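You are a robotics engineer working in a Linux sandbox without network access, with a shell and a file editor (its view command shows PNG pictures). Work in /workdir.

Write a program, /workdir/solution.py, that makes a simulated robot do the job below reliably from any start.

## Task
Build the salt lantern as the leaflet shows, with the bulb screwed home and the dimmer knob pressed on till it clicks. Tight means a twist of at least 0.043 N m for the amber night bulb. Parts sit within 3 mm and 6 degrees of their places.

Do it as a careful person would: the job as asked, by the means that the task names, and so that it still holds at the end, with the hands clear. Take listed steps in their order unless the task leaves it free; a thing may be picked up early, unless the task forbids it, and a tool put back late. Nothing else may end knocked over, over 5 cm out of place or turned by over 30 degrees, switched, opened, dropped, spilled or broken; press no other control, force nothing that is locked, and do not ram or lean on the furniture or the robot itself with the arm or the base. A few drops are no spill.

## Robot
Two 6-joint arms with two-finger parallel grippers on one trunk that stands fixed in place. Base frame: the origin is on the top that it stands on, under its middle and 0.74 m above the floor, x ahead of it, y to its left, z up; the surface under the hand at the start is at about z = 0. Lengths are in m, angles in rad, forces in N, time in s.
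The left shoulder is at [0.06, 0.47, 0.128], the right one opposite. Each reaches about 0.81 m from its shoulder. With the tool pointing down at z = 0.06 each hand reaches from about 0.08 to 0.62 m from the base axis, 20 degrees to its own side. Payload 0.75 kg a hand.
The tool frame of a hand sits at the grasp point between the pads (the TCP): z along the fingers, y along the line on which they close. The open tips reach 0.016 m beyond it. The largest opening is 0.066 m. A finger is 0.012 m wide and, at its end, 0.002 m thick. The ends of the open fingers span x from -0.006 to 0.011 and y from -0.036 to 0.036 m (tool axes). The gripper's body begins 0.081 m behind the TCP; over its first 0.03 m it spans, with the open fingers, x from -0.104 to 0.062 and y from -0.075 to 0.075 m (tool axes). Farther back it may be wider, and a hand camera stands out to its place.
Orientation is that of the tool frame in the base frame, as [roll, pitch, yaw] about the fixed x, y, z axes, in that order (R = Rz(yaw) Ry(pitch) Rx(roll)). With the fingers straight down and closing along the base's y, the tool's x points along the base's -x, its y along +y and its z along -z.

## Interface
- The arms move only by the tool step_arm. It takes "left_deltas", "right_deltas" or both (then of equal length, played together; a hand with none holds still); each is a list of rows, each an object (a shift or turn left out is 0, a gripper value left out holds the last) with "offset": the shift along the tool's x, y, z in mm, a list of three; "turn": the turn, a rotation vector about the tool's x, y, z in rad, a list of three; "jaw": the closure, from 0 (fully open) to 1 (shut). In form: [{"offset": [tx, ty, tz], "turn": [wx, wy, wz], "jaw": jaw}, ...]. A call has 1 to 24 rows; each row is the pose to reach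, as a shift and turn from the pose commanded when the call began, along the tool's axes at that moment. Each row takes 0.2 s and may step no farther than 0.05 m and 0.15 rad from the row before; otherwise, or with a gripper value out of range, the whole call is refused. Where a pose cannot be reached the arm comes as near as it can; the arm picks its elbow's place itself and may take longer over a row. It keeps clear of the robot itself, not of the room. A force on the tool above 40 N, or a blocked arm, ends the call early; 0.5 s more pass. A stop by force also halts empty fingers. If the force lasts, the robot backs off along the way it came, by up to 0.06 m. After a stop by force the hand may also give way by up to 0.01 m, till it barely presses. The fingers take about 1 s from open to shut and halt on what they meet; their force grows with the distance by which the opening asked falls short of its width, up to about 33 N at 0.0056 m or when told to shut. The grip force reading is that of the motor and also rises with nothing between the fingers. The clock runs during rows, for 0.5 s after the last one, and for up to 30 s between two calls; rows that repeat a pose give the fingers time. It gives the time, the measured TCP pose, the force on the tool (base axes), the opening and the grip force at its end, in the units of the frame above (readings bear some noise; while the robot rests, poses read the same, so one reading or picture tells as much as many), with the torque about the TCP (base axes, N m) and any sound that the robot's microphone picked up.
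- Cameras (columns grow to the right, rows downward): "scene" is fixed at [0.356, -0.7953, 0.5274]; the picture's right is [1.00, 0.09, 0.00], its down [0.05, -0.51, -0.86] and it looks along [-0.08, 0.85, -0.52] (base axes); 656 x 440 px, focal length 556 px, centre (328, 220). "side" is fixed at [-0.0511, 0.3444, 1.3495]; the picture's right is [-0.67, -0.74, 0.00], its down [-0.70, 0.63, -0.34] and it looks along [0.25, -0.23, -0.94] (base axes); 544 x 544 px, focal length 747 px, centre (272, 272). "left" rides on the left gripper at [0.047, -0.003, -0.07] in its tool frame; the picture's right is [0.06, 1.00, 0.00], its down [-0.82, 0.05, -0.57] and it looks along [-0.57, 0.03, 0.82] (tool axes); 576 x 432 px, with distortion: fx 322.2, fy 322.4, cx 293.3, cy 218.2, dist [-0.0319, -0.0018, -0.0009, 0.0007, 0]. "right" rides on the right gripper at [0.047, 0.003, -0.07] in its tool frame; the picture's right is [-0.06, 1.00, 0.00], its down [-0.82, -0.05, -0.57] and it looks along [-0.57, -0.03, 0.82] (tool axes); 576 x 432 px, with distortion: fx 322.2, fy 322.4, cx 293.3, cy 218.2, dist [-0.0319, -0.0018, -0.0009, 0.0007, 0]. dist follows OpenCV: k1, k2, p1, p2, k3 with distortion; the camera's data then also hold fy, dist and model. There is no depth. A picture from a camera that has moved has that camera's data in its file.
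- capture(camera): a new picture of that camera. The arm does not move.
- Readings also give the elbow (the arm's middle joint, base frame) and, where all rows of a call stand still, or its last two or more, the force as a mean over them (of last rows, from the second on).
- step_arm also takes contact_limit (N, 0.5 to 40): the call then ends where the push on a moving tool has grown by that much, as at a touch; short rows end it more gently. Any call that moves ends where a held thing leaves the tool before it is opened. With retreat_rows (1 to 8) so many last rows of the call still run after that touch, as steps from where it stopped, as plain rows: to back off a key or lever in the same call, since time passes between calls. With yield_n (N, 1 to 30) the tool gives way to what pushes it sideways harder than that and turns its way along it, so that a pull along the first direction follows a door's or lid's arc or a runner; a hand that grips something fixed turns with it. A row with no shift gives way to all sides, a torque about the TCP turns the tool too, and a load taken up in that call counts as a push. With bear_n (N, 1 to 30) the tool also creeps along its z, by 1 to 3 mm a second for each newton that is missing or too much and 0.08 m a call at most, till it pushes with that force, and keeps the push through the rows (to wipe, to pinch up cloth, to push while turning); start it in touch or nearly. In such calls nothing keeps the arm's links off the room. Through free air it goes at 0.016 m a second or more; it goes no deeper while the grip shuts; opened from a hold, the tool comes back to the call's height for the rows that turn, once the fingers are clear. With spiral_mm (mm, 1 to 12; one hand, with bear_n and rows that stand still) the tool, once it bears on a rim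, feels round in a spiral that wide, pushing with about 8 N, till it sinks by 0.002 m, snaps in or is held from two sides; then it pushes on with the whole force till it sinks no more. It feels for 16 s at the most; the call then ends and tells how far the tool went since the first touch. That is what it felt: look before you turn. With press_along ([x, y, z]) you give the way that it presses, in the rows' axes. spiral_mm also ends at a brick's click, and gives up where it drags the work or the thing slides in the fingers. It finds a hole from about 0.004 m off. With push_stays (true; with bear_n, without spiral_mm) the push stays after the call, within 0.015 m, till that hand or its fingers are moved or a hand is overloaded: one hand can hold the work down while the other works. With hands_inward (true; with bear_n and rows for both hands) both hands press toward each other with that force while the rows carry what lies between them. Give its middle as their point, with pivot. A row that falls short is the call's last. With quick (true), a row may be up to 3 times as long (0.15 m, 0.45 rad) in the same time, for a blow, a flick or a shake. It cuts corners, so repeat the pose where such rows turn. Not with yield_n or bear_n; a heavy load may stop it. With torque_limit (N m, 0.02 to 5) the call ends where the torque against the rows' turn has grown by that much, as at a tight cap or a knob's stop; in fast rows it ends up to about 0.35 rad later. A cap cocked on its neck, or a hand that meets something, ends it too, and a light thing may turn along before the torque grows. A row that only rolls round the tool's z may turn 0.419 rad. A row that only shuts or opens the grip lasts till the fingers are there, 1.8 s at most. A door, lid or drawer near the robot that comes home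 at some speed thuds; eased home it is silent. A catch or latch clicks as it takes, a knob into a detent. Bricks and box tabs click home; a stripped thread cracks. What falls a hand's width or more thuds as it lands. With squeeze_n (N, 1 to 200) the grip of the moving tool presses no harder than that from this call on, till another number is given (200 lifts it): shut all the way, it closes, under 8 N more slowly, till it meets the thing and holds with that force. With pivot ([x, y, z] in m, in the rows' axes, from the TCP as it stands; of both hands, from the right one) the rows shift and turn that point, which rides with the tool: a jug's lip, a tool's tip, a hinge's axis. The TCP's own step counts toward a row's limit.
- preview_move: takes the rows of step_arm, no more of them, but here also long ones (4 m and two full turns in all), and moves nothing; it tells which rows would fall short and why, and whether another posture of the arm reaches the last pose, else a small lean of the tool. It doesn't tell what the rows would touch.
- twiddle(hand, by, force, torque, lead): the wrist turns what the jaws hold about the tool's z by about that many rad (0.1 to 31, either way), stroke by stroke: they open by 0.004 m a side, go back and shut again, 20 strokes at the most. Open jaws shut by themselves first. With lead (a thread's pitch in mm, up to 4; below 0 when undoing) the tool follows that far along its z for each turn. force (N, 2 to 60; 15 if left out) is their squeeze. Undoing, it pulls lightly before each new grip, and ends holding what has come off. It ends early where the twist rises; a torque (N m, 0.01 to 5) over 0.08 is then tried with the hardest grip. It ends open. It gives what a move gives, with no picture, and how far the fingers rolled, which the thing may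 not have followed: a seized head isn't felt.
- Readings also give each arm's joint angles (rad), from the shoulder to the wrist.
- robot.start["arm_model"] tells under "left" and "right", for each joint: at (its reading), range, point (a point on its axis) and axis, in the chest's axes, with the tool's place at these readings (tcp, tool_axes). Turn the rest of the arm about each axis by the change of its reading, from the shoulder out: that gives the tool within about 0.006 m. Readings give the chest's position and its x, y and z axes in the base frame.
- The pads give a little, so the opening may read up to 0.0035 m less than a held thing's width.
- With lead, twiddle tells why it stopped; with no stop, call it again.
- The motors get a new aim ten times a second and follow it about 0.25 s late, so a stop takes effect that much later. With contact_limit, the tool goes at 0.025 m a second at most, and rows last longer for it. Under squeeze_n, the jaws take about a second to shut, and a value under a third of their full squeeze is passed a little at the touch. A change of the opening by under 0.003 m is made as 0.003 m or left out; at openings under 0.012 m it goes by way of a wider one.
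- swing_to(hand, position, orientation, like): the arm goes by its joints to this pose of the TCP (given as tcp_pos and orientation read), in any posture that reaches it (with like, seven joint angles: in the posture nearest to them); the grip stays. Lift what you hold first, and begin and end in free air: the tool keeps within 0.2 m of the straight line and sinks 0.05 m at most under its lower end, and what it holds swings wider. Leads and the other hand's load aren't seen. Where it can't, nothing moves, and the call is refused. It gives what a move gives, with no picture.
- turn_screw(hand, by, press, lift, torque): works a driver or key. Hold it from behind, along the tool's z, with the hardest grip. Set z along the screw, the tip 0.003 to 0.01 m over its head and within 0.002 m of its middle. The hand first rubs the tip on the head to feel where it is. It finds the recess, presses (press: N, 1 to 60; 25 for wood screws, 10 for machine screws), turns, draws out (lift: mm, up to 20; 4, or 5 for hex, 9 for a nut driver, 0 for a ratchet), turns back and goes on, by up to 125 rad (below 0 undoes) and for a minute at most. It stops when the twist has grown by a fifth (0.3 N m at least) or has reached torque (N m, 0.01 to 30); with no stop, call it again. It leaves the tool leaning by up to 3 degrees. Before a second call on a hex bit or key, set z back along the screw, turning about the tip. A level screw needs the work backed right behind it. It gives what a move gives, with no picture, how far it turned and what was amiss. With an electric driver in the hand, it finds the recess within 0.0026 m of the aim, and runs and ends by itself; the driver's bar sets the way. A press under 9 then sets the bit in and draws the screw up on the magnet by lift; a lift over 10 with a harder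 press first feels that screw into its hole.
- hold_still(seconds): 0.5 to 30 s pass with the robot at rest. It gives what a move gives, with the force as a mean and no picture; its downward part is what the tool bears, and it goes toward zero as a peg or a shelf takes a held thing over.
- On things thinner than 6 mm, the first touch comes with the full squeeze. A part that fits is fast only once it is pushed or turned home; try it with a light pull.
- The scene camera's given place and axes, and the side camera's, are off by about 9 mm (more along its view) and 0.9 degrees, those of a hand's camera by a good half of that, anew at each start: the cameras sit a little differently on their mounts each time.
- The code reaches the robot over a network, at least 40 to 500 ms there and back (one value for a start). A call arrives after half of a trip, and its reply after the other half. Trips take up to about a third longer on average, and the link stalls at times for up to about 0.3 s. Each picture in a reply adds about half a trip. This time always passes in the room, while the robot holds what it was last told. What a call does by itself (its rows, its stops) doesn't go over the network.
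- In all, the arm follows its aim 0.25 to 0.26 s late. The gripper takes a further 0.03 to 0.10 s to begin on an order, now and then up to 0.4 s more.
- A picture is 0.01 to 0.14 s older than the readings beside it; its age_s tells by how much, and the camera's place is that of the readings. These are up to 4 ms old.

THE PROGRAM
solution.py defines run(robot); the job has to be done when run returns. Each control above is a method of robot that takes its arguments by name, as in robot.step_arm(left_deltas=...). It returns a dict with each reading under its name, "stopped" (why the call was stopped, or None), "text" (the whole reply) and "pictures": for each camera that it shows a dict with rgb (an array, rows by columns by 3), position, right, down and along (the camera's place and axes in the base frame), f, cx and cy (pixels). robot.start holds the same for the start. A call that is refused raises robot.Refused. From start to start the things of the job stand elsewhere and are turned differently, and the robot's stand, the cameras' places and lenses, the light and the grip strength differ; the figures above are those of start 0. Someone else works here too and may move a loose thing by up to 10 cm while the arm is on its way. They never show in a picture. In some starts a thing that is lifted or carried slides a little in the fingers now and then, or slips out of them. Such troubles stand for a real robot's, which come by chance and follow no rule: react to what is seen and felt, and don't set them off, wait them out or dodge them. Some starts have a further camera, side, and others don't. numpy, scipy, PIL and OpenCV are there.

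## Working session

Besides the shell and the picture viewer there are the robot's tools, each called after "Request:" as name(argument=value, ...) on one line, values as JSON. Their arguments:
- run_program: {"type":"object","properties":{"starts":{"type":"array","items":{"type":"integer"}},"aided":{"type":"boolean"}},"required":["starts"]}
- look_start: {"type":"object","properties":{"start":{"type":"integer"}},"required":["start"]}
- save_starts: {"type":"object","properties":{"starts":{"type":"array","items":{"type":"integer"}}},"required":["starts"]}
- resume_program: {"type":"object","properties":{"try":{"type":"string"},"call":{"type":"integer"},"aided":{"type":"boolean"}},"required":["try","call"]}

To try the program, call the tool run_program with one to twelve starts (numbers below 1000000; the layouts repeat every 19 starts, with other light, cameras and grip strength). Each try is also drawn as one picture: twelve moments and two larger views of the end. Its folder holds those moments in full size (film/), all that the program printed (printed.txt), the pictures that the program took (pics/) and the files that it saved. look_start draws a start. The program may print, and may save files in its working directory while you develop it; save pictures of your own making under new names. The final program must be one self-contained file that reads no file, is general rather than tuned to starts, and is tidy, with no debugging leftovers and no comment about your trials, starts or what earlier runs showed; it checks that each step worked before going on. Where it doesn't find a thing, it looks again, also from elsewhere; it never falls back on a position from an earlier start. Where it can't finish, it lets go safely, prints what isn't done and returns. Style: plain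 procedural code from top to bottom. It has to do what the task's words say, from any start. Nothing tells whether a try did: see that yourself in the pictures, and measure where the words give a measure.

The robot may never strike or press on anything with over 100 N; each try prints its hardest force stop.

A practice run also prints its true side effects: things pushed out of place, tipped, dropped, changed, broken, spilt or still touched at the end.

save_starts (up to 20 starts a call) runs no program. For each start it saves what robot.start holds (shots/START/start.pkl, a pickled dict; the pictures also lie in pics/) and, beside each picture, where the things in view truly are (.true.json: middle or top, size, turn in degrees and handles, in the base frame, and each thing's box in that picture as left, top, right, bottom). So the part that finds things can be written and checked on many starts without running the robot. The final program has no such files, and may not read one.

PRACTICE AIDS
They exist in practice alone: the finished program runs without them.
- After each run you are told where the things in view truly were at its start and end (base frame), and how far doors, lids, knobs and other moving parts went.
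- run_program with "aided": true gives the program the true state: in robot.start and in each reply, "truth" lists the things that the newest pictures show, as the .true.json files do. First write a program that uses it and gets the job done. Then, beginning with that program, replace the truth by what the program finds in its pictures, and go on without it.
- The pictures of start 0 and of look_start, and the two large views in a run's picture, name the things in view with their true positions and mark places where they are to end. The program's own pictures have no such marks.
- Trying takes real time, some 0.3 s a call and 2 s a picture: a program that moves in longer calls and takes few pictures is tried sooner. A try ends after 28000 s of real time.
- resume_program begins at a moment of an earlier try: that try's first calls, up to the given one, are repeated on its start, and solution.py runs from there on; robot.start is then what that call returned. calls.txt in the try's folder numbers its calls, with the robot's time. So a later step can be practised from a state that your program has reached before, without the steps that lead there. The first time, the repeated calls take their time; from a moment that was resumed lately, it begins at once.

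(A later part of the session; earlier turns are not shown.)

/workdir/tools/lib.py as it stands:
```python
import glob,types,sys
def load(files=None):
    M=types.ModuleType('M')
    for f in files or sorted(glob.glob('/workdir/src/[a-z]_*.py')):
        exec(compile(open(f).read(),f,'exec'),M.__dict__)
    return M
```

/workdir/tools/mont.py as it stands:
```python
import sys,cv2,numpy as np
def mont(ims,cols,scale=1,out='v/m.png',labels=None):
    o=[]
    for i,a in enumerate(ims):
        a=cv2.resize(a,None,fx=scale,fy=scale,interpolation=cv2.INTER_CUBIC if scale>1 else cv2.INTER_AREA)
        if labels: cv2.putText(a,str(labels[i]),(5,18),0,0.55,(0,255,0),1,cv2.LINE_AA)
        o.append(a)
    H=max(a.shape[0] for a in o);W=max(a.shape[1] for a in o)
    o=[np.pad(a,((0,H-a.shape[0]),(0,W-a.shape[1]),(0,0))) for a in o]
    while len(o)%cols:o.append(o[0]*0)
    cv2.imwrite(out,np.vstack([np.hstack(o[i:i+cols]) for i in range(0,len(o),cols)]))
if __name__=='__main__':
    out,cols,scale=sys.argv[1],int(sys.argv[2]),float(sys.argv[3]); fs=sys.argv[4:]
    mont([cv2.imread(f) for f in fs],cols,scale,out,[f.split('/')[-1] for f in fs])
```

```bash
cd /workdir; python3 tools/rr.py 019_start0 38 40 43 50 -c 2 -s 1.1; grep -v MARK runs/019_start3/log.txt | cut -c1-130 | sed -n 1,62p
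```

```text
[33] PICK knob left tilt 0 z 11
[37]    eye knob [-0.2 -0.8 -1.3 -1.4  3.   0. ] 0.88/74
[39]    eye knob [ 0.   0.3  0.5  0.6 -0.7  0. ] 0.89/74
[42]    got [-0.5  0.  -0.7] F [-0.5  2.   1.9] gap 24.4
[44] look ('left',) [False] board:1.00/15 knob:0.91/45
[44]    look  off  slip [ 0.8  0.  -1.9  0.3  0.6 -0. ] 0.91/45
[47] look ('left',) [False] knob:0.91/45
[47]    look  off  slip [ 0.9  0.1 -2.1  0.2  0.9 -0. ] 0.91/45
[47] PICK knob right tilt 120 z 11
[51]    eye knob [ 1.8 -3.3 -1.   0.2 -1.  -0. ] 0.89/18
[53]    eye knob [ 0.3  0.3 -0.1 -0.1 -0.6 -0. ] 0.89/18
[56]    got [-0.3  0.   0.9] F [-0.5 -1.2  1.5] gap 24.4
[59]    look  off  slip [-0.  0. -0.  0.  0.  0.] 0.90/10
[65]    look  off  slip [-0.  0. -0.  0.  0.  0.] 0.80/10
[65] PICK knob left tilt 0 z 11
[69] look ('left',) [False] board:0.91/34 knob:0.36/55
[69]    eye knob [2.  4.4 1.2 0.4 0.2 0. ] 0.84/55
[71] look ('left',) [False] board:0.97/38
[71]    eye knob [-0.6  0.3  0.2 -0.4  0.9 -0. ] 0.89/56
[74]    got [-0.7  0.  -1.1] F [-0.5  5.2 -0.1] gap 24.4
[77]    look  off  slip [ 1.6 -0.   0.1 -0.2  0.2  0. ] 0.91/47
[81]    carry off [-0.3  0.1 -0.4  0.   0.2  0.1] F [-0.5  2.7  0.6] gap 24.4
[82]    carry off [-0.6 -1.2 -0.1 -0.1  0.3  0. ] F [-0.9  2.3  0.1] gap 24.4
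[84]    look  off [ 1.2 -0.9 -0.5 -0.3 -0.2 -0.1] slip [ 1.4 -0.1  0.4  0.1  0.   0. ] 0.94/52
[85]    carry off [ 5.6  0.3  2.7 -0.2 -0.3 -0.4] F [-5.3  5.5  8.1] gap 24.4
[87]    look  off [ 0.3  0.7  6.4 -0.8 29.1 -0.2] slip [ 3.  -0.2 -2.3  0.9 29.6 -0.2] 0.95/37
[87] ENTER knob False -0.42
[88] SETBACK knob the knob has swung in the fingers
[93]    look  off  slip [ 3.3 -0.2 -2.7  1.  30.2 -0.2] 0.86/36
[93] PICK knob right tilt 105 z 11
[96]    eye knob [ 1.9 -0.9 -0.4  0.   0.7 -0. ] 0.79/14
[98]    eye knob [-0.1 -0.1  0.3 -0.1  0.7  0. ] 0.61/18
[101]    got [ 1.1  0.  -0.9] F [ 0.3 -0.3  1.6] gap 24.6
[104]    look  off  slip [ 1.7  0.6 -0.2  0.3  5.8 -0.9] 0.90/29
[108]    look  off  slip [ 2.   0.4 -0.9  0.3  6.4 -1.2] 0.97/30
[108] PICK knob left tilt 0 z 11
[112]    eye knob [ 2.3 -1.9 -1.3  2.  -1.3 -0. ] 0.82/60
[114]    eye knob [ 0.1  0.1 -0.3  0.1 -0.2 -0. ] 0.88/56
[117]    got [-0.1  0.  -0.8] F [ 0.  -0.5  0.8] gap 24.4
[120]    look  off  slip [ 0.3  0.1 -1.4  0.8 -1.3  0. ] 0.93/46
[124] look ('left',) [False] knob:0.82/45
[124]    look  off  slip [ 0.5 -0.  -1.8  1.3 -1.  -0. ] 0.82/45
[124] PICK knob right tilt 120 z 11
[128]    eye knob [-0.4  1.1 -0.5 -0.   0.   0. ] 0.80/20
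[130]    eye knob [ 0.1  0.  -0.2  0.1  0.2  0. ] 0.85/20
[133]    got [0.6 0.  0.6] F [-0.3 -3.2  0.1] gap 24.6
[136]    look  off  slip [-0. -0.  0.  0.  0.  0.] 0.90/10
[138] SETBACK knob no grip was found that suits the knob
[142]    look  off  slip [-0. -0.  0.  0.  0.  0.] 0.90/10
[142] PICK knob left tilt 0 z 11
[146] look ('left',) [False] board:0.90/29
[146]    eye knob [-1.5 -0.6  1.4  1.   0.7 -0. ] 0.85/54
[148] look ('left',) [False] board:0.94/31
[148]    eye knob [-0.1  0.1 -0.2  0.4 -0.2 -0. ] 0.80/55
[151]    got [ 0.7  0.  -0.1] F [-0.8  5.1 -0.2] gap 24.4
[154] look ('left',) [False] board:0.97/40 knob:0.93/46
[154]    look  off  slip [ 0.5 -0.1 -0.1 -0.1  0.5  0. ] 0.93/46
[159]    carry off [ 0.1  0.9  0.1  0.1 -0.1  0.1] F [-0.6  2.8  0.8] gap 24.4
[160]    carry off [ 0.2  0.5 -0.8 -0.1  0.1 -0. ] F [-0.9  2.3  0.4] gap 24.4
[162]    look  off [-1.1 -0.1 -1.3 -0.5 -0.  -0.3] slip [ 0.3 -0.1  0.2 -0.1  0.4  0. ] 0.88/58
[163]    carry off [1.2 0.8 0.7 0.3 0.1 0.1] F [-0.8  3.4  0.4] gap 24.4
[165]    look  off [ 0.3 -0.4  0.8  0.2  0.3  0.2] slip [ 0.3 -0.1  0.2  0.   0.2 -0. ] 0.95/55
```

View /workdir/v/a.png

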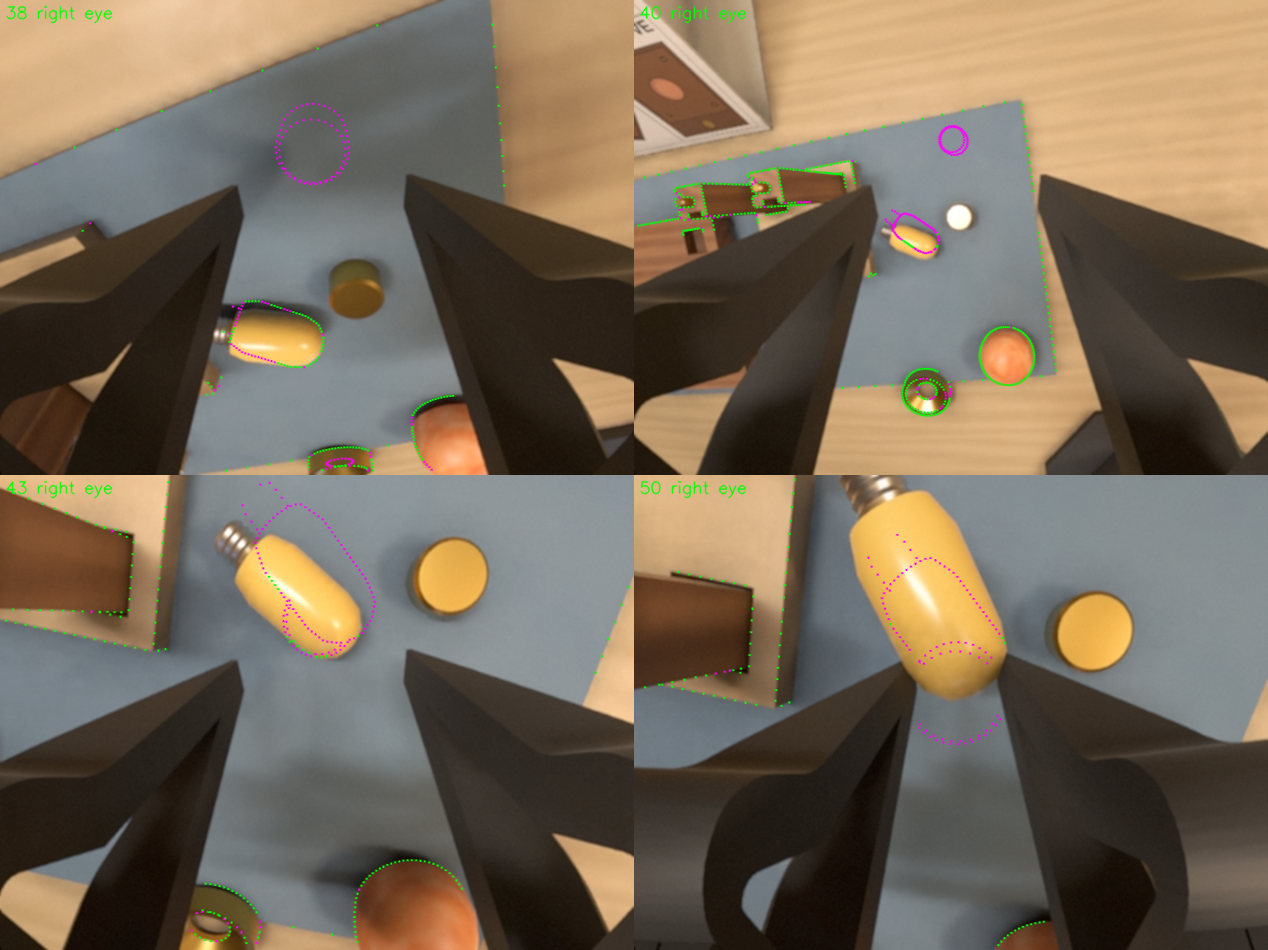

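```bash
cd /workdir; sed -n '/PICK bulb/,$p' runs/019_start3/log.txt | grep -v MARK | cut -c1-130 | grep -v "\] tw\|^left_\|^right_\|^chest" | head -50; grep "SAYS twiddle" runs/019_start3/log.txt; grep " tw " runs/019_start3/log.txt | cut -c1-110; echo; grep -v MARK runs/019_start5/log.txt | cut -c1-130 | head -20
```

```text
[236] PICK bulb right tilt -90 z 26
[240] look ('right',) [False] board:0.92/26
[240]    eye bulb [-0.1  0.6 -0.2  0.8 -1.4 -0. ] 0.91/81
[242] look ('right',) [False] board:0.96/24
[242]    eye bulb [-0.1  0.1 -0.1  0.1  0.3  0. ] 0.95/81
[245]    got [-0.3  0.  -0.6] F [0.4 0.5 2.6] gap 24.7
[247] look ('right',) [False] board:0.94/16 bulb:0.88/48
[247]    look  off  slip [-0.1 -0.2  0.2 -0.   0.2 -0. ] 0.88/48
[250]    look  off  slip [ 0.4 -0.2 -0.7 -0.  -0.   0.1] 0.89/47
[250] PICK bulb left tilt 0 z 41
[254]    eye bulb [-0.2  0.5 -3.2  0.1  0.3 -0. ] 1.00/42
[256]    eye bulb [ 0.5  0.4  0.3 -0.1 -0.5  0. ] 0.95/42
[259]    got [-0.   0.   1.2] F [ 0.2 -0.7  1.2] gap 24.7
[262]    look  off  slip [ 0.3  0.1 -3.4  0.3  1.7 -0. ] 0.97/40
[268]    carry off [-0.7 -1.2 -1.2 -0.1  0.1  0.3] F [-1.6  2.9 -1. ] gap 24.7
[269]    carry off [-0.4  0.1 -1.4  0.   0.1 -0.2] F [-1.6  2.7 -0.9] gap 24.7
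[271]    look  off [-0.7 -0.8 -0.9 -0.7 -0.   0.2] slip [ 1.1  0.  -4.4  0.3  1.   0. ] 0.77/86
[272]    carry off [-0.8  1.1  0.7  0.2  0.   0.2] F [-3.3  3.7  1.4] gap 24.7
[274]    look  off [ 0.2 -0.5  0.6 -0.7 -0.5  0.1] slip [ 1.3 -0.1 -4.2 -0.   0.   0. ] 0.78/74
[274] ENTER bulb True 5.44
[275]    press F [-2.7  3.4  6.4] gap 24.7
[275] depth [-0.7  0.7  0.4 -1.  -0.1  0.1]
[276]    press F [-2.1  3.3  8. ] gap 24.7
[276] depth [-0.7  0.7  0.4 -1.  -0.1  0.1]
[277]    press F [-2.3  3.7 11.2] gap 24.7
[277] depth [-0.7  0.8  0.4 -1.  -0.1  0.1]
[279]    look  off [-0.  -0.3  0.5 -0.3 -0.2  0. ] slip [ 1.1 -0.  -4.3  0.2  0.7 -0. ] 0.82/78
[279]    truth [([0.342, 0.104, 0.086], 23.0, 0)]
[281] SAYS twiddle None fingers rolled: 7.994 | strokes: 4
fingers rolled: 7.994
strokes: 4
[282]    truth [([0.342, 0.105, 0.083], -77.0, 0)]
[283] SAYS twiddle None fingers rolled: 7.994 | strokes: 4
fingers rolled: 7.994
strokes: 4
[284]    truth [([0.342, 0.105, 0.079], -173.0, 0)]
[285] SAYS twiddle the twist at the wrist rose to the torque asked for fingers rolled: 2.251 | strokes: 3 | stopped: the twist at 
fingers rolled: 2.251
strokes: 3
stopped: the twist at the wrist rose to the torque asked for
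[286]    truth [([0.342, 0.105, 0.078], 24.0, 0)]
[290] BUILT bulb 0 [-0.   0.1 -1.1  0.1 -0.1 -0. ] 0.96/55
[290] END cpu 49.52
[281] SAYS twiddle None fingers rolled: 7.994 | strokes: 4
[283] SAYS twiddle None fingers rolled: 7.994 | strokes: 4
[285] SAYS twiddle the twist at the wrist rose to the torque asked for fingers rolled: 2.251 | strokes: 3 | stopped: the twist at the wrist rose to the torque asked for
[281] tw -4.77 F [-0.1  0.3 -0.4] gap 39.0 [-0.94, 0.45, 1.38, 0.08, 1.36, 0.94] 1, 0.3211, 0.372]
[283] tw -0.66 F [-0.1  0.1 -0.3] gap 38.7 [-0.94, 0.45, 1.38, 0.08, 1.36, 2.64]  0.3198, 0.371]
[285] tw -2.21 F [-1.4  1.9 -1.5] gap 38.9 [-0.94, 0.46, 1.39, 0.08, 1.35, 1.53] t_orientation: [-3.14, 0.18, 

[31] PICK knob right tilt 0 z 11
[34] look ('right',) [False] board:1.00/20
[34]    eye knob [-0.3  0.9  0.3  0.2  1.4  0. ] 0.88/73
[36] look ('right',) [False] board:1.00/20 bulb:0.74/31
[36]    eye knob [-0.5  0.1  0.4  0.1  0.6  0. ] 0.91/74
[39]    got [-0.9  0.  -0.6] F [1.5 0.9 2.6] gap 23.8
[41] look ('right',) [False] board:1.00/15 bulb:0.12/32 knob:0.95/44
[41]    look  off  slip [ 0.6 -0.1 -3.6  0.2 -7.1 -0. ] 0.95/44
[45]    look  off  slip [ 0.6 -0.3 -3.6  0.1 -7.2  0. ] 0.90/42
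[45] PICK knob left tilt 120 z 11
[49]    eye knob [-0.2  0.1 -0.1 -0.  -0.   0. ] 0.62/8
[51]    eye knob [-0.  0.  0.  0.  0. -0.] 0.62/8
[54]    got [-0.2  0.  -1.1] F [ 0.1 -0.7  1.9] gap 24.4
[57]    look  off  slip [-0.  0. -0.  0.  0.  0.] 0.33/9
[57] SETBACK knob the knob cannot be handed over
[57] SETBACK knob the knob cannot be handed over
[57] SETBACK knob the knob cannot be handed over
[57] SETBACK knob the knob cannot be handed over
[57] SETBACK knob the knob cannot be handed over
[57] SETBACK knob the knob cannot be handed over
```

```bash
cd /workdir && wc -l src/*.py dev/*.py tools/*.py && cat src/a_math.py src/c_parts.py
```

```text
    96 src/a_math.py
   376 src/b_edges.py
   107 src/c_parts.py
   161 src/d_arm.py
   243 src/e_move.py
   338 src/f_see.py
   182 src/g_find.py
   233 src/h_grip.py
   253 src/i_handle.py
   153 src/j_steps.py
    53 dev/common.py
    25 dev/e1.py
    26 dev/e2.py
    10 dev/e3.py
    32 dev/e4.py
     6 dev/e5.py
    14 dev/e6.py
    12 dev/e7.py
    61 dev/harness.py
    35 tools/b2.py
    69 tools/base.py
     5 tools/build.py
    40 tools/bundle.py
    15 tools/cal.py
    43 tools/cal2.py
    19 tools/ctl.py
     8 tools/data.py
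    26 tools/dbg.py
    10 tools/ed.py
    67 tools/fing.py
    29 tools/g1.py
    50 tools/g2.py
    55 tools/geo.py
    15 tools/kin0.py
    19 tools/kp.py
    24 tools/kp2.py
     6 tools/lib.py
    14 tools/mont.py
    12 tools/rep.py
    30 tools/rr.py
    10 tools/starts.py
    21 tools/stiff.py
    26 tools/t_board.py
    16 tools/t_dbg.py
    31 tools/t_held.py
    24 tools/t_plan.py
    14 tools/t_relay.py
     5 tools/t_tile.py
    11 tools/table.py
     8 tools/trace.py
  3138 total
import numpy as np
import cv2
from scipy.spatial.transform import Rotation

MM = 0.001
DEG = np.pi / 180
UP = np.array([0.0, 0.0, 1.0])


class Setback(Exception):
    """A check has failed; the step is to be taken up again."""


def demand(condition, complaint):
    if not condition:
        raise Setback(complaint)


# ---------------------------------------------------------------- poses (4 x 4 matrices)

def unit(v):
    v = np.asarray(v, float)
    return v / (np.linalg.norm(v, axis=-1, keepdims=True) + 1e-12)


def wrap(angle, period=2 * np.pi):
    return (angle + period / 2) % period - period / 2


def rot(vector):
    return cv2.Rodrigues(np.asarray(vector, float))[0]


def rotvec(matrix):
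    return Rotation.from_matrix(matrix).as_rotvec()


def spun(angle, axis):
    """Rotation matrices about the x, y or z axis (0, 1, 2)."""
    out = np.zeros(np.shape(angle) + (3, 3))
    i, j = (axis + 1) % 3, (axis + 2) % 3
    out[..., axis, axis] = 1
    out[..., i, i] = out[..., j, j] = np.cos(angle)
    out[..., j, i], out[..., i, j] = np.sin(angle), -np.sin(angle)
    return out


def pose(position=(0, 0, 0), axes=np.eye(3)):
    out = np.zeros(np.broadcast_shapes(np.shape(position)[:-1], np.shape(axes)[:-2]) + (4, 4))
    out[..., :3, :3], out[..., :3, 3], out[..., 3, 3] = axes, position, 1
    return out


def shift(x=0.0, y=0.0, z=0.0):
    return pose((x, y, z))


def turn(x=0.0, y=0.0, z=0.0):
    return pose(axes=rot((x, y, z)))


def flat(x, y, z, yaw=0.0):
    return pose(np.stack(np.broadcast_arrays(x, y, z), -1), spun(yaw, 2))


def inv(T):
    return pose(-T[:3, :3].T @ T[:3, 3], T[:3, :3].T)


def apply(T, points):
    moved = np.asarray(points, float) @ np.swapaxes(T[..., :3, :3], -1, -2)
    return moved + (T[:3, 3] if T.ndim == 2 else T[..., None, :3, 3])


def nudge(six):
    return pose(six[:3], rot(six[3:]))


def six_of(T):
    return np.r_[T[:3, 3], rotvec(T[:3, :3])]


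def yaw_of(T):
    return np.arctan2(T[1, 0], T[0, 0])


def lean_of(T):
    return np.arccos(np.clip(T[2, 2], -1, 1))


def blend(A, B, part):
    return A @ nudge(six_of(inv(A) @ B) * part)


def grid_of(*ranges):
    return [a.ravel() for a in np.meshgrid(*ranges, indexing='ij')]
# ---------------------------------------------------------------- the kit
# The board's axes: x away from the robot, origin under the mat's middle. The plinth's origin is the foot of its
# socket. Every other part has its origin in the middle of its underside and stands along z as it is built in.

CORNERS = ((1, -1), (1, 1), (-1, 1), (-1, -1))
MAT_TOP = 0.006
RACK_TOP = 0.021
PLINTH_HIGH = 0.030
POST_REACH = 0.054
HOLE_DEEP = 0.014
POST_HIGH = 0.116
TILE_HIGH = 0.100
ROOF_HIGH = 0.012
SOCKET_HIGH = 0.026
SHAFT_AT = -0.096
SHAFT_HIGH = 0.0075
STAND_AT = (-0.080, -0.145)
POSTS_AT = [(0.050 + 0.035 * a, -0.185 + 0.035 * b) for a, b in CORNERS]
TILES_AT = [(x, 0.175) for x in (-0.075, -0.025, 0.025, 0.075)]
ROOF_AT = (-0.020, 0.335, 0.020)


def board_shape():
    blocks = [(0.050, -0.185, 0.120, 0.120), (*STAND_AT, 0.040, 0.040), (0.0, 0.175, 0.190, 0.120)]
    return shape([pit(rectangle(0, 0, 0.280, 0.840), MAT_TOP), circle(*STAND_AT, RACK_TOP, 0.0073, 12)]
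                 + [prism(rectangle(*b), MAT_TOP, RACK_TOP, 4 * MM, False) for b in blocks]
                 + [pit(rectangle(*at, 0.0294, 0.0294), RACK_TOP, 4 * MM) for at in POSTS_AT],
                 [block(*b, 0, RACK_TOP) for b in blocks] + [block(0, 0, 0.280, 0.840, 0, MAT_TOP)])


def plinth_shape():
    slab = (0, -0.018, 0.164, 0.200)
    return shape([prism(rectangle(*slab), -PLINTH_HIGH, 0, 4 * MM, False), circle(0, 0, SOCKET_HIGH, 0.0073, 16)]
                 + [pit(rectangle(a * POST_REACH, b * POST_REACH, 0.0272, 0.0272), 0) for a, b in CORNERS],
                 [block(*slab, -PLINTH_HIGH, 0), rod(0, 0, 0.0102, 0, SOCKET_HIGH),
                  rod(0, SHAFT_AT, 0.0027, 0, SHAFT_HIGH)],
                 [lathe(0, 0, [(0.0102, 0), (0.0102, SOCKET_HIGH)], 3 * MM),
                  lathe(0, SHAFT_AT, [(0.0027, 0), (0.0027, SHAFT_HIGH)])])


def post_shape():
    """Its grooves open to -x and +y."""
    w, near, far, deep, top = 0.013, -0.0045, 0.0089, 0.005, POST_HIGH
    outline = [(-w, -w), (w, -w), (w, w), (far, w), (far, w - deep), (near, w - deep), (near, w),
               (-w, w), (-w, -near), (deep - w, -near), (deep - w, -far), (-w, -far)]
    return shape([prism(outline, 0, top, 2.7 * MM)],
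                 [block(deep / 2, -deep / 2, 2 * w - deep, 2 * w - deep, 0, top),
                  block((near - w) / 2, (w - near) / 2, w + near, w + near, 0, top),
                  block((w + far) / 2, 0, w - far, 2 * w, 0, top), block(0, -(w + far) / 2, 2 * w, w - far, 0, top),
                  rod(0, 0, 0.004, top, top + 0.010)],
                 [lathe(0, 0, [(0.004, top), (0.004, top + 0.010)], 2.6 * MM)])


def tile_shape():
    return shape([prism(rectangle(0, 0, 0.012, 0.090), 0, TILE_HIGH, 3 * MM)],
                 [block(0, 0, 0.011, 0.089, 0.0005, TILE_HIGH - 0.0005)], rounding=0.0015)


def roof_shape():
    return shape([prism(rectangle(0, 0, 0.146, 0.146), 0, ROOF_HIGH, 4 * MM), circle(0, 0, ROOF_HIGH, 0.0216, 30)]
                 + [circle(a * POST_REACH, b * POST_REACH, ROOF_HIGH, 0.0046, 10) for a, b in CORNERS],
                 [block(0, 0, 0.146, 0.146, 0, ROOF_HIGH)])


def leaflet_shape(wide=0.210):
    """It leans back from its lower edge, which runs along y."""
    back, high = 0.180, 0.268
    face = unit((-high, 0, back))
    ring = [(0, -wide, 0), (0, wide, 0), (back, wide, high), (back, -wide, high)]
    return shape([edge(a, b, face, face) for a, b in zip(ring, ring[1:] + ring[:1])],
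                 [block(back * (1 + k / 12) / 2, 0, back * (1 - k / 12), 2 * wide, high * (k - 1) / 12, high * k / 12)
                  for k in range(1, 12)])


def knob_shape():
    return shape([circle(0, 0, 0.016, 0.0116, 30)], [rod(0, 0, 0.0127, 0, 0.015)],
                 [lathe(0, 0, MM * np.array([(12.4, 0.5), (12.9, 1.5), (12.9, 14.6), (11.6, 16)]))])


def reflector_shape():
    return shape([circle(0, 0, 0.012, 0.022, 36), circle(0, 0, 0.004, 0.011, 22)], [rod(0, 0, 0.026, 0, 0.004)],
                 [lathe(0, 0, [(0.026, 0), (0.026, 0.012)], 2.5 * MM)])


BULB_GLASS = MM * np.array([(10.5, 14.2), (13.1, 22), (13.1, 46.8), (11.2, 54), (7.1, 58), (1.3, 60)])


def bulb_shape():
    return shape([], [rod(0, 0, 0.010, 0.015, 0.054), rod(0, 0, 0.0124, 0.022, 0.047), rod(0, 0, 0.0055, 0, 0.059)],
                 [lathe(0, 0, BULB_GLASS, 1.7 * MM), lathe(0, 0, MM * np.array([(3, 0), (6.5, 2), (6.5, 20)]), 3 * MM)])


def dome_shape():
    return shape([], [rod(0, 0, 0.0262, 0.005, 0.021), rod(0, 0, 0.019, 0, 0.035), rod(0, 0, 0.010, 0, 0.040)],
                 [lathe(0, 0, MM * np.array([(26.3, 4.5), (27.1, 12), (27.1, 19), (25.3, 27), (19, 36.5), (11, 41), (0, 42)]))])


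SHAPES = {'board': board_shape(), 'plinth': plinth_shape(), 'post': post_shape(), 'tile': tile_shape(),
          'roof': roof_shape(), 'leaflet': leaflet_shape(), 'knob': knob_shape(), 'reflector': reflector_shape(),
          'bulb': bulb_shape(), 'dome': dome_shape()}


PARTS = ['knob', 'reflector', 'bulb', 'roof', 'dome'] + [f'{kind} {k}' for kind in ('post', 'tile') for k in range(4)]


def kind_of(name):
    return name.split()[0]
```

```bash
cd /workdir && cat src/j_steps.py
```

```text
# ---------------------------------------------------------------- the steps

COUNT = {'knob': 1, 'reflector': 1, 'bulb': 1, 'post': 4, 'tile': 4, 'roof': 1, 'dome': 1}
TIP = np.array([0.0025, 0.0, 0.016])
TIGHT = 0.065


def open_seats(job, kind):
    return [k for k in range(COUNT[kind]) if (kind, k) not in job['built']]


def world_seats(job, kind, k):
    """A seat's equal poses in the world's axes, and the height from which a part is brought down to it."""
    seats, entry = seats_of(kind, k)
    return world_of(job['scene'], 'plinth') @ seats, entry + 0.012


def unbuild(job, name):
    """Takes a part for loose again, where it is."""
    scene = job['scene']
    job['built'] = {seat: other for seat, other in job['built'].items() if other != name}
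    missing = scene[name]['missing']
    put(job, name, inv(scene['board']['at']) @ world_of(scene, name), doubt_of(2, 2, 2, 0 if name in LOOSE else 2))
    scene[name]['missing'] = missing


def take_part(job, kind):
    """Takes up the next part: for the open seat that is hardest to reach, the one that suits it best."""
    names = [name for name in PARTS if kind_of(name) == kind and name not in job['built'].values()]
    if kind in LOOSE:
        find_again(job, kind)
    plans = [min([(*plan_grip(job, name, *world_seats(job, kind, k)), name, k) for name in names], key=lambda plan: plan[0])
             for k in open_seats(job, kind)]
    cost, hand, hold, name, k = max(plans, key=lambda plan: plan[0])
    if cost > 6:
        cost, hand, hold = min((cost, hand, hold), plan_relay(job, name, *world_seats(job, kind, k)), key=lambda plan: plan[0])
    demand(hand, f'the {kind} lies where the hands cannot take it')
    park(job, OTHER[hand])
    pick_up(job, name, hand, hold)
    job['meant for'] = k
    lift(job, hand, 0.03)
    look(job, hand)
    return name


def find_again(job, name):
    """Looks at a loose part before it is taken, and searches for it if it is gone."""
    scene = job['scene']
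    last = world_of(scene, name)[:3, 3] if name in scene else job['last seen'][name][:3, 3]
    if name == 'bulb' and name in scene:
        scene[name]['missing'] = True
    demand(is_known(job, name) or find_things(job, [name], last), f'the {name} is not to be found')


def seat_for(job, name):
    """The number and pose of an open seat that the held part can be brought to with the present grip, or None."""
    kind = kind_of(name)
    if kind == 'bulb' and job['scene'][name]['at'][2, 2] > -np.cos(12 * DEG):
        return None
    options = [(*plan_seat(job, name, *world_seats(job, kind, k)), k) for k in open_seats(job, kind)]
    cost, i, k = min(options, key=lambda option: option[0] - 3 * (option[2] == job['meant for']))
    return (k, seats_of(kind, k)[0][i]) if cost < 7 else None


def screw_home(job, hand):
    """Turns the bulb, whose cap is in the socket, till it is tight."""
    park(job, OTHER[hand])
    for _ in range(4):
        reply = take_in(job, job['robot'].twiddle(hand=hand, by=12, force=15, torque=TIGHT, lead=2.8))
        lose_aim(job, hand)
        if 'twist' in reply['text']:
            return True
    return False


def build_in(job, kind):
    """Brings one part of this kind to its seat."""
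    scene = job['scene']
    name = load_of(job, 'left') or load_of(job, 'right') or take_part(job, kind)
    for _ in range(3):
        if not seat_for(job, name):
            hand_over(job, name, *world_seats(job, kind, job['meant for']))
    demand(seat_for(job, name), f'no grip was found that suits the {kind}')
    (k, seat), hand = seat_for(job, name), scene[name]['parent']
    insert(job, name, seat)
    tight = kind != 'bulb' or screw_home(job, hand)
    let_go(job, name, seat)
    job['built'][kind, k] = name
    look(job, hand, OTHER[hand])
    off = six_of(inv(seat) @ scene[name]['at'])
    if not tight or scene[name]['missing'] or np.linalg.norm(off[:3]) > 0.005 or np.linalg.norm(off[3:5]) > 6 * DEG:
        unbuild(job, name)
        raise Setback(f'the {kind} is not home')


def press_knob(job):
    """Presses the knob with the shut fingertips, ever harder, till it clicks."""
    scene = job['scene']
    tilts = np.repeat([0, -12, 12, -24, 24], len(ROUND)) * DEG
    aims = np.tile(ROUND, (5, 1, 1)) @ pose(axes=DOWN @ spun(tilts, 1)) @ pose(-TIP)
    tools, options = pose(apply(world_of(scene, 'knob'), 0.016 * UP)) @ aims, []
    for hand in HANDS:
        costs = reach_cost(job, hand, tools, 0.03) + 8 * tilts ** 2 + 0.3 * np.abs(joints_to(job, hand, tools) - job[hand]['q']).sum(1)
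        options.append((*cheapest_clear(job, hand, tools, costs, 0.03, fixed_obstacles(job, hand, 'knob'), hand_balls(0.0)), hand))
    _, i, hand = min(options, key=lambda option: option[0])
    set_jaw(job, hand, 0.0, squeeze_n=200)
    demand(i is not None and park(job, OTHER[hand]) and travel(job, hand, joints_to(job, hand, shift(z=0.02) @ tools[i])),
           'there is no way to the knob')
    eye_up(job, 'knob', hand)
    target = pose(apply(world_of(scene, 'knob'), 0.016 * UP)) @ aims[i]
    slide(job, hand, shift(z=0.004) @ target, 0.004)
    steer(job, hand, target, TIP)
    slide(job, hand, shift(z=-0.002) @ target, 0.0015, free=False)
    for _ in range(8):
        if job['clicked'] or job['reply'][hand + '_force'][2] > 31 or not bear_down(job, hand, 5, TIP):
            break
    lift(job, hand, 0.03)
    if not job['clicked']:
        unbuild(job, 'knob')
        raise Setback('the knob did not click')


def whats_left(job):
    """The steps that are not done, in the leaflet's order."""
    steps = [kind for kind in COUNT for _ in open_seats(job, kind)]
    return ['click'] * (('knob', 0) in job['built'] and not job['clicked']) + steps


def do_step(job, step):
    if not is_known(job, 'plinth'):
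        demand(find_things(job, ['plinth'], world_of(job['scene'], 'plinth')[:3, 3]), 'the plinth is not to be found')
    if step == 'click':
        press_knob(job)
    else:
        build_in(job, step)


def run(robot):
    job = new_job(robot)
    if not survey(job):
        print('Not done: the kit was not found; nothing has been touched.')
        return
    setbacks = 0
    while whats_left(job) and setbacks < 6:
        try:
            do_step(job, whats_left(job)[0])
            setbacks = 0
        except Setback as setback:
            print(f'Setback: {setback}.')
            setbacks += 1
    for hand in HANDS:
        park(job, hand)
    print('Not done: ' + ', '.join(whats_left(job)) + '.' if whats_left(job) else 'The lantern is built.')
```

```bash
cd /workdir && cat src/i_handle.py
```

```text
# ---------------------------------------------------------------- taking

SQUEEZE = {'bulb': 15}


def find_close(job, views, name):
    """Finds a part that is a few millimetres from where it was thought to be."""
    f, kind = job['scene'][name], kind_of(name)
    at = world_of(job['scene'], name)
    aloft = f['least'][2] > 2 * MM
    steps = np.r_[0, np.arange(-10.5, 11, 1.5) if aloft else np.arange(-21, 22, 1.5)] * MM
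    yaws = np.r_[0, np.arange(-40, 41, 5)] if kind == 'bulb' else np.r_[0, np.arange(-9, 10, 1.5)] * (kind not in LOOSE)
    x, y, z, yaw = grid_of(steps, steps, steps if aloft else [0.0], [0.0] if aloft or not yaws.any() else yaws * DEG)
    middle = apply(at, SHAPES[kind]['solids'][0, :3])
    poses = likely_poses(job, views, name, pose(middle) @ flat(x, y, z, yaw) @ pose(-middle) @ at, 5)
    best = try_poses(job, views, name, [at, *poses], np.maximum(f['doubt'], (f['least'] > 0) * doubt_of(2, 1, 1, 1)), (6, 3))[0]
    if best['support'] > 0.6 and best['count'] > 25:
        f.update(at=best['at'], guess=best['at'], missing=False, support=best['support'])


def eye_up(job, name, *hands):
    """Looks at a thing, and makes sure that it is where it was or close by."""
    views = look(job, *hands)
    f = job['scene'][name]
    if f['support'] < 0.72 and f['count'] > (60 if name == 'plinth' else 11):
        find_close(job, views, name)
        demand(not f['missing'], f'the {kind_of(name)} is not where it was')


def depth_of(kind, hold):
    """How far the part reaches back between the fingers, from their tips."""
    solids = SHAPES[kind]['solids']
    rims = np.vstack([solids[:, :3] + solids[:, 3:6] * corner for corner in np.column_stack(grid_of(*[(-1, 1)] * 3))])
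    return float(np.clip(0.016 - apply(inv(hold), rims)[:, 2].min(), 0.015, 0.06))


def draw_back(job, hand, gap, distance, upward=0.0):
    """Opens the fingers and draws the hand back along them."""
    set_jaw(job, hand, min(WIDEST, gap))
    tool = true_tool(job, hand)
    slide(job, hand, pose(distance * unit(upward * UP - tool[:3, 2])) @ tool, 0.006)


def pick_up(job, name, hand, hold):
    """Takes a part with this grip (in its own axes)."""
    scene, kind = job['scene'], kind_of(name)
    back = depth_of(kind, hold) + 0.012
    set_jaw(job, hand, OPENING[kind])
    demand(travel(job, hand, joints_to(job, hand, world_of(scene, name) @ hold @ shift(z=-back - 0.018))),
           f'there is no way to the {kind}')
    eye_up(job, name, hand)
    for _ in range(2):
        slide(job, hand, world_of(scene, name) @ hold @ shift(z=-back), 0.004)
        eye_up(job, name, hand)
        target = world_of(scene, name) @ hold
        if np.linalg.norm(apply(inv(target), true_tool(job, hand)[:3, 3])[:2]) < 0.004:
            break
    arrived = glide(job, hand, joints_to(job, hand, np.array([target @ shift(z=-d) for d in (back - 0.008, back / 2, 0)])),
                    0.004, free=False)
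    off = apply(inv(true_tool(job, hand)) @ target, PAD) - PAD
    if arrived and np.linalg.norm(off) < 0.007:
        set_jaw(job, hand, 0.0, squeeze_n=SQUEEZE.get(kind, 200))
        send(job, hand, [job[hand]['aim']] * 3)
        if abs(job[hand]['gap'] + 0.0015 - WIDTH[kind]) < 0.004:
            put(job, name, pose(off * (1, 0, 1)) @ inv(hold), 0.0, hand)
            scene[name]['width'] = job[hand]['gap']
            return
    draw_back(job, hand, OPENING[kind], back)
    raise Setback(f'the fingers did not get hold of the {kind}')


def lift(job, hand, rise, stride=0.006):
    return slide(job, hand, shift(z=rise) @ true_tool(job, hand), stride)


def held_at(job, name):
    f = job['scene'][name]
    return true_tool(job, f['parent']) @ f['carried']


def hand_over(job, name, seats, rise):
    """Passes a held part to the other hand, for a grip that suits one of the seats."""
    scene, kind = job['scene'], kind_of(name)
    held = scene[name]
    giver, taker = held['parent'], OTHER[held['parent']]
    _, tool, hold = plan_passing(job, name, giver, inv(held['at']), seats, rise)
    demand(tool is not None and park(job, taker) and travel(job, giver, joints_to(job, giver, tool)),
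           f'the {kind} cannot be handed over')
    look(job, giver)
    put(job, name, inv(scene['board']['at']) @ held_at(job, name), doubt_of(2.5, 2.5, 1.5, 0 if kind in LOOSE else 1.5))
    try:
        pick_up(job, name, taker, hold)
    except Setback:
        scene[name] = held
        raise
    draw_back(job, giver, OPENING[kind], depth_of(kind, inv(held['at'])) + 0.035)
    look(job, taker)
    park(job, giver)


# ---------------------------------------------------------------- placing
# For each kind: the depths under the rim that its foot is brought to on its way in, and the depth that proves it in.

ENTRY = {'knob': ((-2, 2, 6), 2.5), 'reflector': ((-2, 3, 8), 4), 'bulb': ((-2, 2, 6), 2.5), 'post': ((-1, 6, 10), 6.5),
         'tile': ((-2, 3, 8), 4), 'roof': ((-2, 3, 8), 4), 'dome': ((-2, 2, 5), 2.5)}
ASIDES = MM * np.array([(0, 0), (0, 0), (1, 0), (-1, 0), (0, 1), (0, -1)])


def joints_for(job, name, poses):
    """The readings at which the held part has these poses, in the plinth's axes."""
    f = job['scene'][name]
    return joints_to(job, f['parent'], world_of(job['scene'], 'plinth') @ np.array(poses) @ inv(f['carried']))


def carry(job, name, poses, stride=0.0015, **options):
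    return glide(job, job['scene'][name]['parent'], joints_for(job, name, poses), stride, **options)


def off_seat(job, name, seat):
    """Where the held part is, in its seat's axes."""
    return six_of(inv(world_of(job['scene'], 'plinth') @ seat) @ held_at(job, name))


def rim_of(kind):
    """Points, in a part's axes, around where it first meets what takes it."""
    half = {'tile': (0.008, 0.046), 'roof': (0.074, 0.074), 'reflector': (0.027, 0.027), 'dome': (0.027, 0.027)}.get(kind, (0.015, 0.015))
    return np.array([(a * half[0], b * half[1], z) for a, b in CORNERS for z in (0.0, 0.008)])


def watch(job, name, spots):
    """Brings the free hand's camera to see the spots from across the line of sight of the working hand's."""
    hand = job['scene'][name]['parent']
    sight = spots.mean(0) - world_of(job['scene'], hand + ' eye')[:3, 3]
    angles = np.array((30, 45, 60, 120, 135, 150) if kind_of(name) == 'tile' else (30, 50, 70, 90, 110, 130, 150))
    avoid = job['watched from'].setdefault(name, [])
    go_to_look(job, OTHER[hand], spots, (0.20, 0.24, 0.29), np.array([30, 38, 22, 48]) * DEG,
               np.arctan2(sight[1], sight[0]) + np.r_[angles, -angles] * DEG, avoid)
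    avoid.append(world_of(job['scene'], OTHER[hand] + ' eye')[:3, 3])


def way_in(kind, toward, depths):
    """A part's poses, in its seat's axes, with its lowest point at these depths (mm) under the rim that takes it.
    It leans toward the shoulder and rights itself as it sinks, which keeps every joint moving one way. A post goes in
    corner first and is drawn into that corner of its hole."""
    depths, entry = np.array(depths, float), seats_of(kind)[1]
    if kind == 'post':
        corner = np.sign(toward) * (1, 1, 0)
        lean = np.interp(depths, (-24, -1, 6, 11, 14), (20, 14, 9.5, 3, 0)) * DEG
        inside = np.interp(depths, (-1, 6, 10, 14), (4, -3, -2, 0.6)) * MM
        return np.array([pose((0.0136 - u) * corner + (entry - d * MM) * UP, rot(a * unit(np.cross(UP, corner))))
                         @ pose(-0.013 * corner) for d, a, u in zip(depths, lean, inside)])
    axis = spun(30 * DEG, 2) @ unit(np.cross(UP, toward))
    return np.array([pose((entry - d * MM) * UP, rot((ENTRY[kind][0][-1] - d) * 0.2 * DEG * axis)) for d in depths])


def depth_in(job, name, seat):
    """How far the held part is under the rim: a post with its lowest corner, a tile and the roof with their highest."""
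    kind = kind_of(name)
    half = {'post': (0.013, 0.013), 'tile': (0, 0.043), 'roof': (POST_REACH, POST_REACH)}.get(kind, (0, 0))
    heights = apply(nudge(off_seat(job, name, seat)), np.c_[np.array(CORNERS) * half, np.zeros(4)])[:, 2]
    return seats_of(kind)[1] - (heights.min() if kind == 'post' else heights.max())


def choose_lean(job, name, seat):
    """The way, in the seat's axes, that the part is best leant on its way in."""
    hand, kind = job['scene'][name]['parent'], kind_of(name)
    toward = unit(apply(inv(world_of(job['scene'], 'plinth') @ seat), SHOULDER[hand]) * (1, 1, 0))
    solids, balls = fixed_obstacles(job, hand, name), hand_balls(job[hand]['gap'])
    options = []
    for angle in (0, 45, -45, 90, -90, 135, -135, 180):
        q = joints_for(job, name, seat @ way_in(kind, spun(angle * DEG, 2) @ toward, (-20, -8, 3, ENTRY[kind][0][-1])))
        room = clearances(job, hand, q, solids, balls).min()
        options.append((min(strain_of(q).max(), 50) + abs(angle) / 60 + 4 * max(0, 1 - room / 0.009) ** 2, angle))
    return spun(min(options)[1] * DEG, 2) @ toward


def on_posts(job, kind, seat):
    """A tile's or the roof's seat, moved to where the tops of its posts really are."""
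    if kind not in ('tile', 'roof'):
        return seat
    tops = np.array([[apply(at, POST_HIGH * UP)[:2] @ (1, 1j) for at in (seats_of('post', k)[0][0], job['scene'][name]['at'])]
                     for (other, k), name in job['built'].items() if other == 'post'])
    meant, real = tops[np.abs(tops[:, 0] - seat[:2, 3] @ (1, 1j)) < 0.08].T
    yaw = np.angle(((real - real.mean()) * (meant - meant.mean()).conj()).sum())
    return flat(real.mean().real, real.mean().imag, 0.0, yaw) @ shift(-meant.mean().real, -meant.mean().imag) @ seat


def enter(job, name, seat, toward, aside):
    """Tries once to bring the held part's foot into its seat; tells whether it went in."""
    f, kind = job['scene'][name], kind_of(name)
    hand, (depths, enough) = f['parent'], ENTRY[kind]
    for _ in range(3):
        hover = on_posts(job, kind, seat) @ shift(*aside) @ way_in(kind, toward, (-20, -8))
        carry(job, name, hover[:1], 0.006)
        carry(job, name, hover[1:])
        eye_up(job, 'plinth', hand, OTHER[hand])
        demand(not f['missing'], f'the {kind} is not seen in the hand')
        goal = on_posts(job, kind, seat) @ shift(*aside)
        off = off_seat(job, name, goal @ way_in(kind, toward, [-8])[0])
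        if np.linalg.norm(off[:2]) < (0.004 if kind == 'post' else 0.002) and abs(off[2]) < 0.005 and np.linalg.norm(off[3:]) < 2.5 * DEG:
            break
    demand(np.linalg.norm(off[:3]) < 0.008, f'the {kind} cannot be brought over its place')
    carry(job, name, goal @ way_in(kind, toward, depths), free=False, rest=2)
    look(job, hand, OTHER[hand])
    return not f['missing'] and depth_in(job, name, seat) > enough * MM


def lower(job, name, seat):
    """Lowers the entered part, upright, on to its seat; tells whether it got there."""
    start = off_seat(job, name, seat)[2]
    if start > 0.016:
        heights = np.linspace(start, 0.008, int(start / 0.02) + 2)[1:]
        if not carry(job, name, [seat @ shift(z=z) for z in heights], 0.003, free=False, contact_limit=16):
            return False
    return carry(job, name, [seat @ shift(z=-0.001)], 0.002, free=False, rest=2)


def draw_out(job, name, seat):
    """Lifts the held part clear of the rim."""
    hand = job['scene'][name]['parent']
    lift(job, hand, max(0, seats_of(kind_of(name))[1] - off_seat(job, name, seat)[2]) + 0.012, 0.003)
    if job[hand]['lost']:
        lift(job, hand, 0.02)
        renew_aim(job, hand)


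def insert(job, name, seat):
    """Brings the held part into its seat, and keeps hold of it."""
    scene, kind = job['scene'], kind_of(name)
    hand, entry = scene[name]['parent'], seats_of(kind)[1]
    toward = choose_lean(job, name, seat)
    park(job, OTHER[hand])
    demand(travel(job, hand, joints_for(job, name, seat @ way_in(kind, toward, [-22]))[0]), f'there is no way to carry the {kind}')
    watch(job, name, apply(world_of(scene, 'plinth') @ seat @ shift(z=entry + MM), rim_of(kind)))
    for aside in ASIDES:
        if enter(job, name, seat, toward, aside):
            if kind == 'bulb':
                return
            if lower(job, name, on_posts(job, kind, seat)):
                look(job, hand, OTHER[hand])
                if off_seat(job, name, seat)[2] < (0.005 if kind != 'tile' else 0.008):
                    return
        draw_out(job, name, seat)
        demand(plan_seat(job, name, world_of(scene, 'plinth') @ seat[None], entry + 0.012)[1] is not None,
               f'the {kind} has swung in the fingers')
    raise Setback(f'the {kind} does not go in')


def let_go(job, name, at, parent='plinth'):
    """Leaves the held part at this pose."""
    f, kind = job['scene'][name], kind_of(name)
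    put(job, name, at, doubt_of(1, 2, 1, 0 if kind in LOOSE else 1), parent, doubt_of(0.4, 0.4, 0.3, 0.3))
    draw_back(job, f['parent'], WIDTH[kind] + 0.014, depth_of(kind, inv(f['at'])) + 0.015, 1.0)
```

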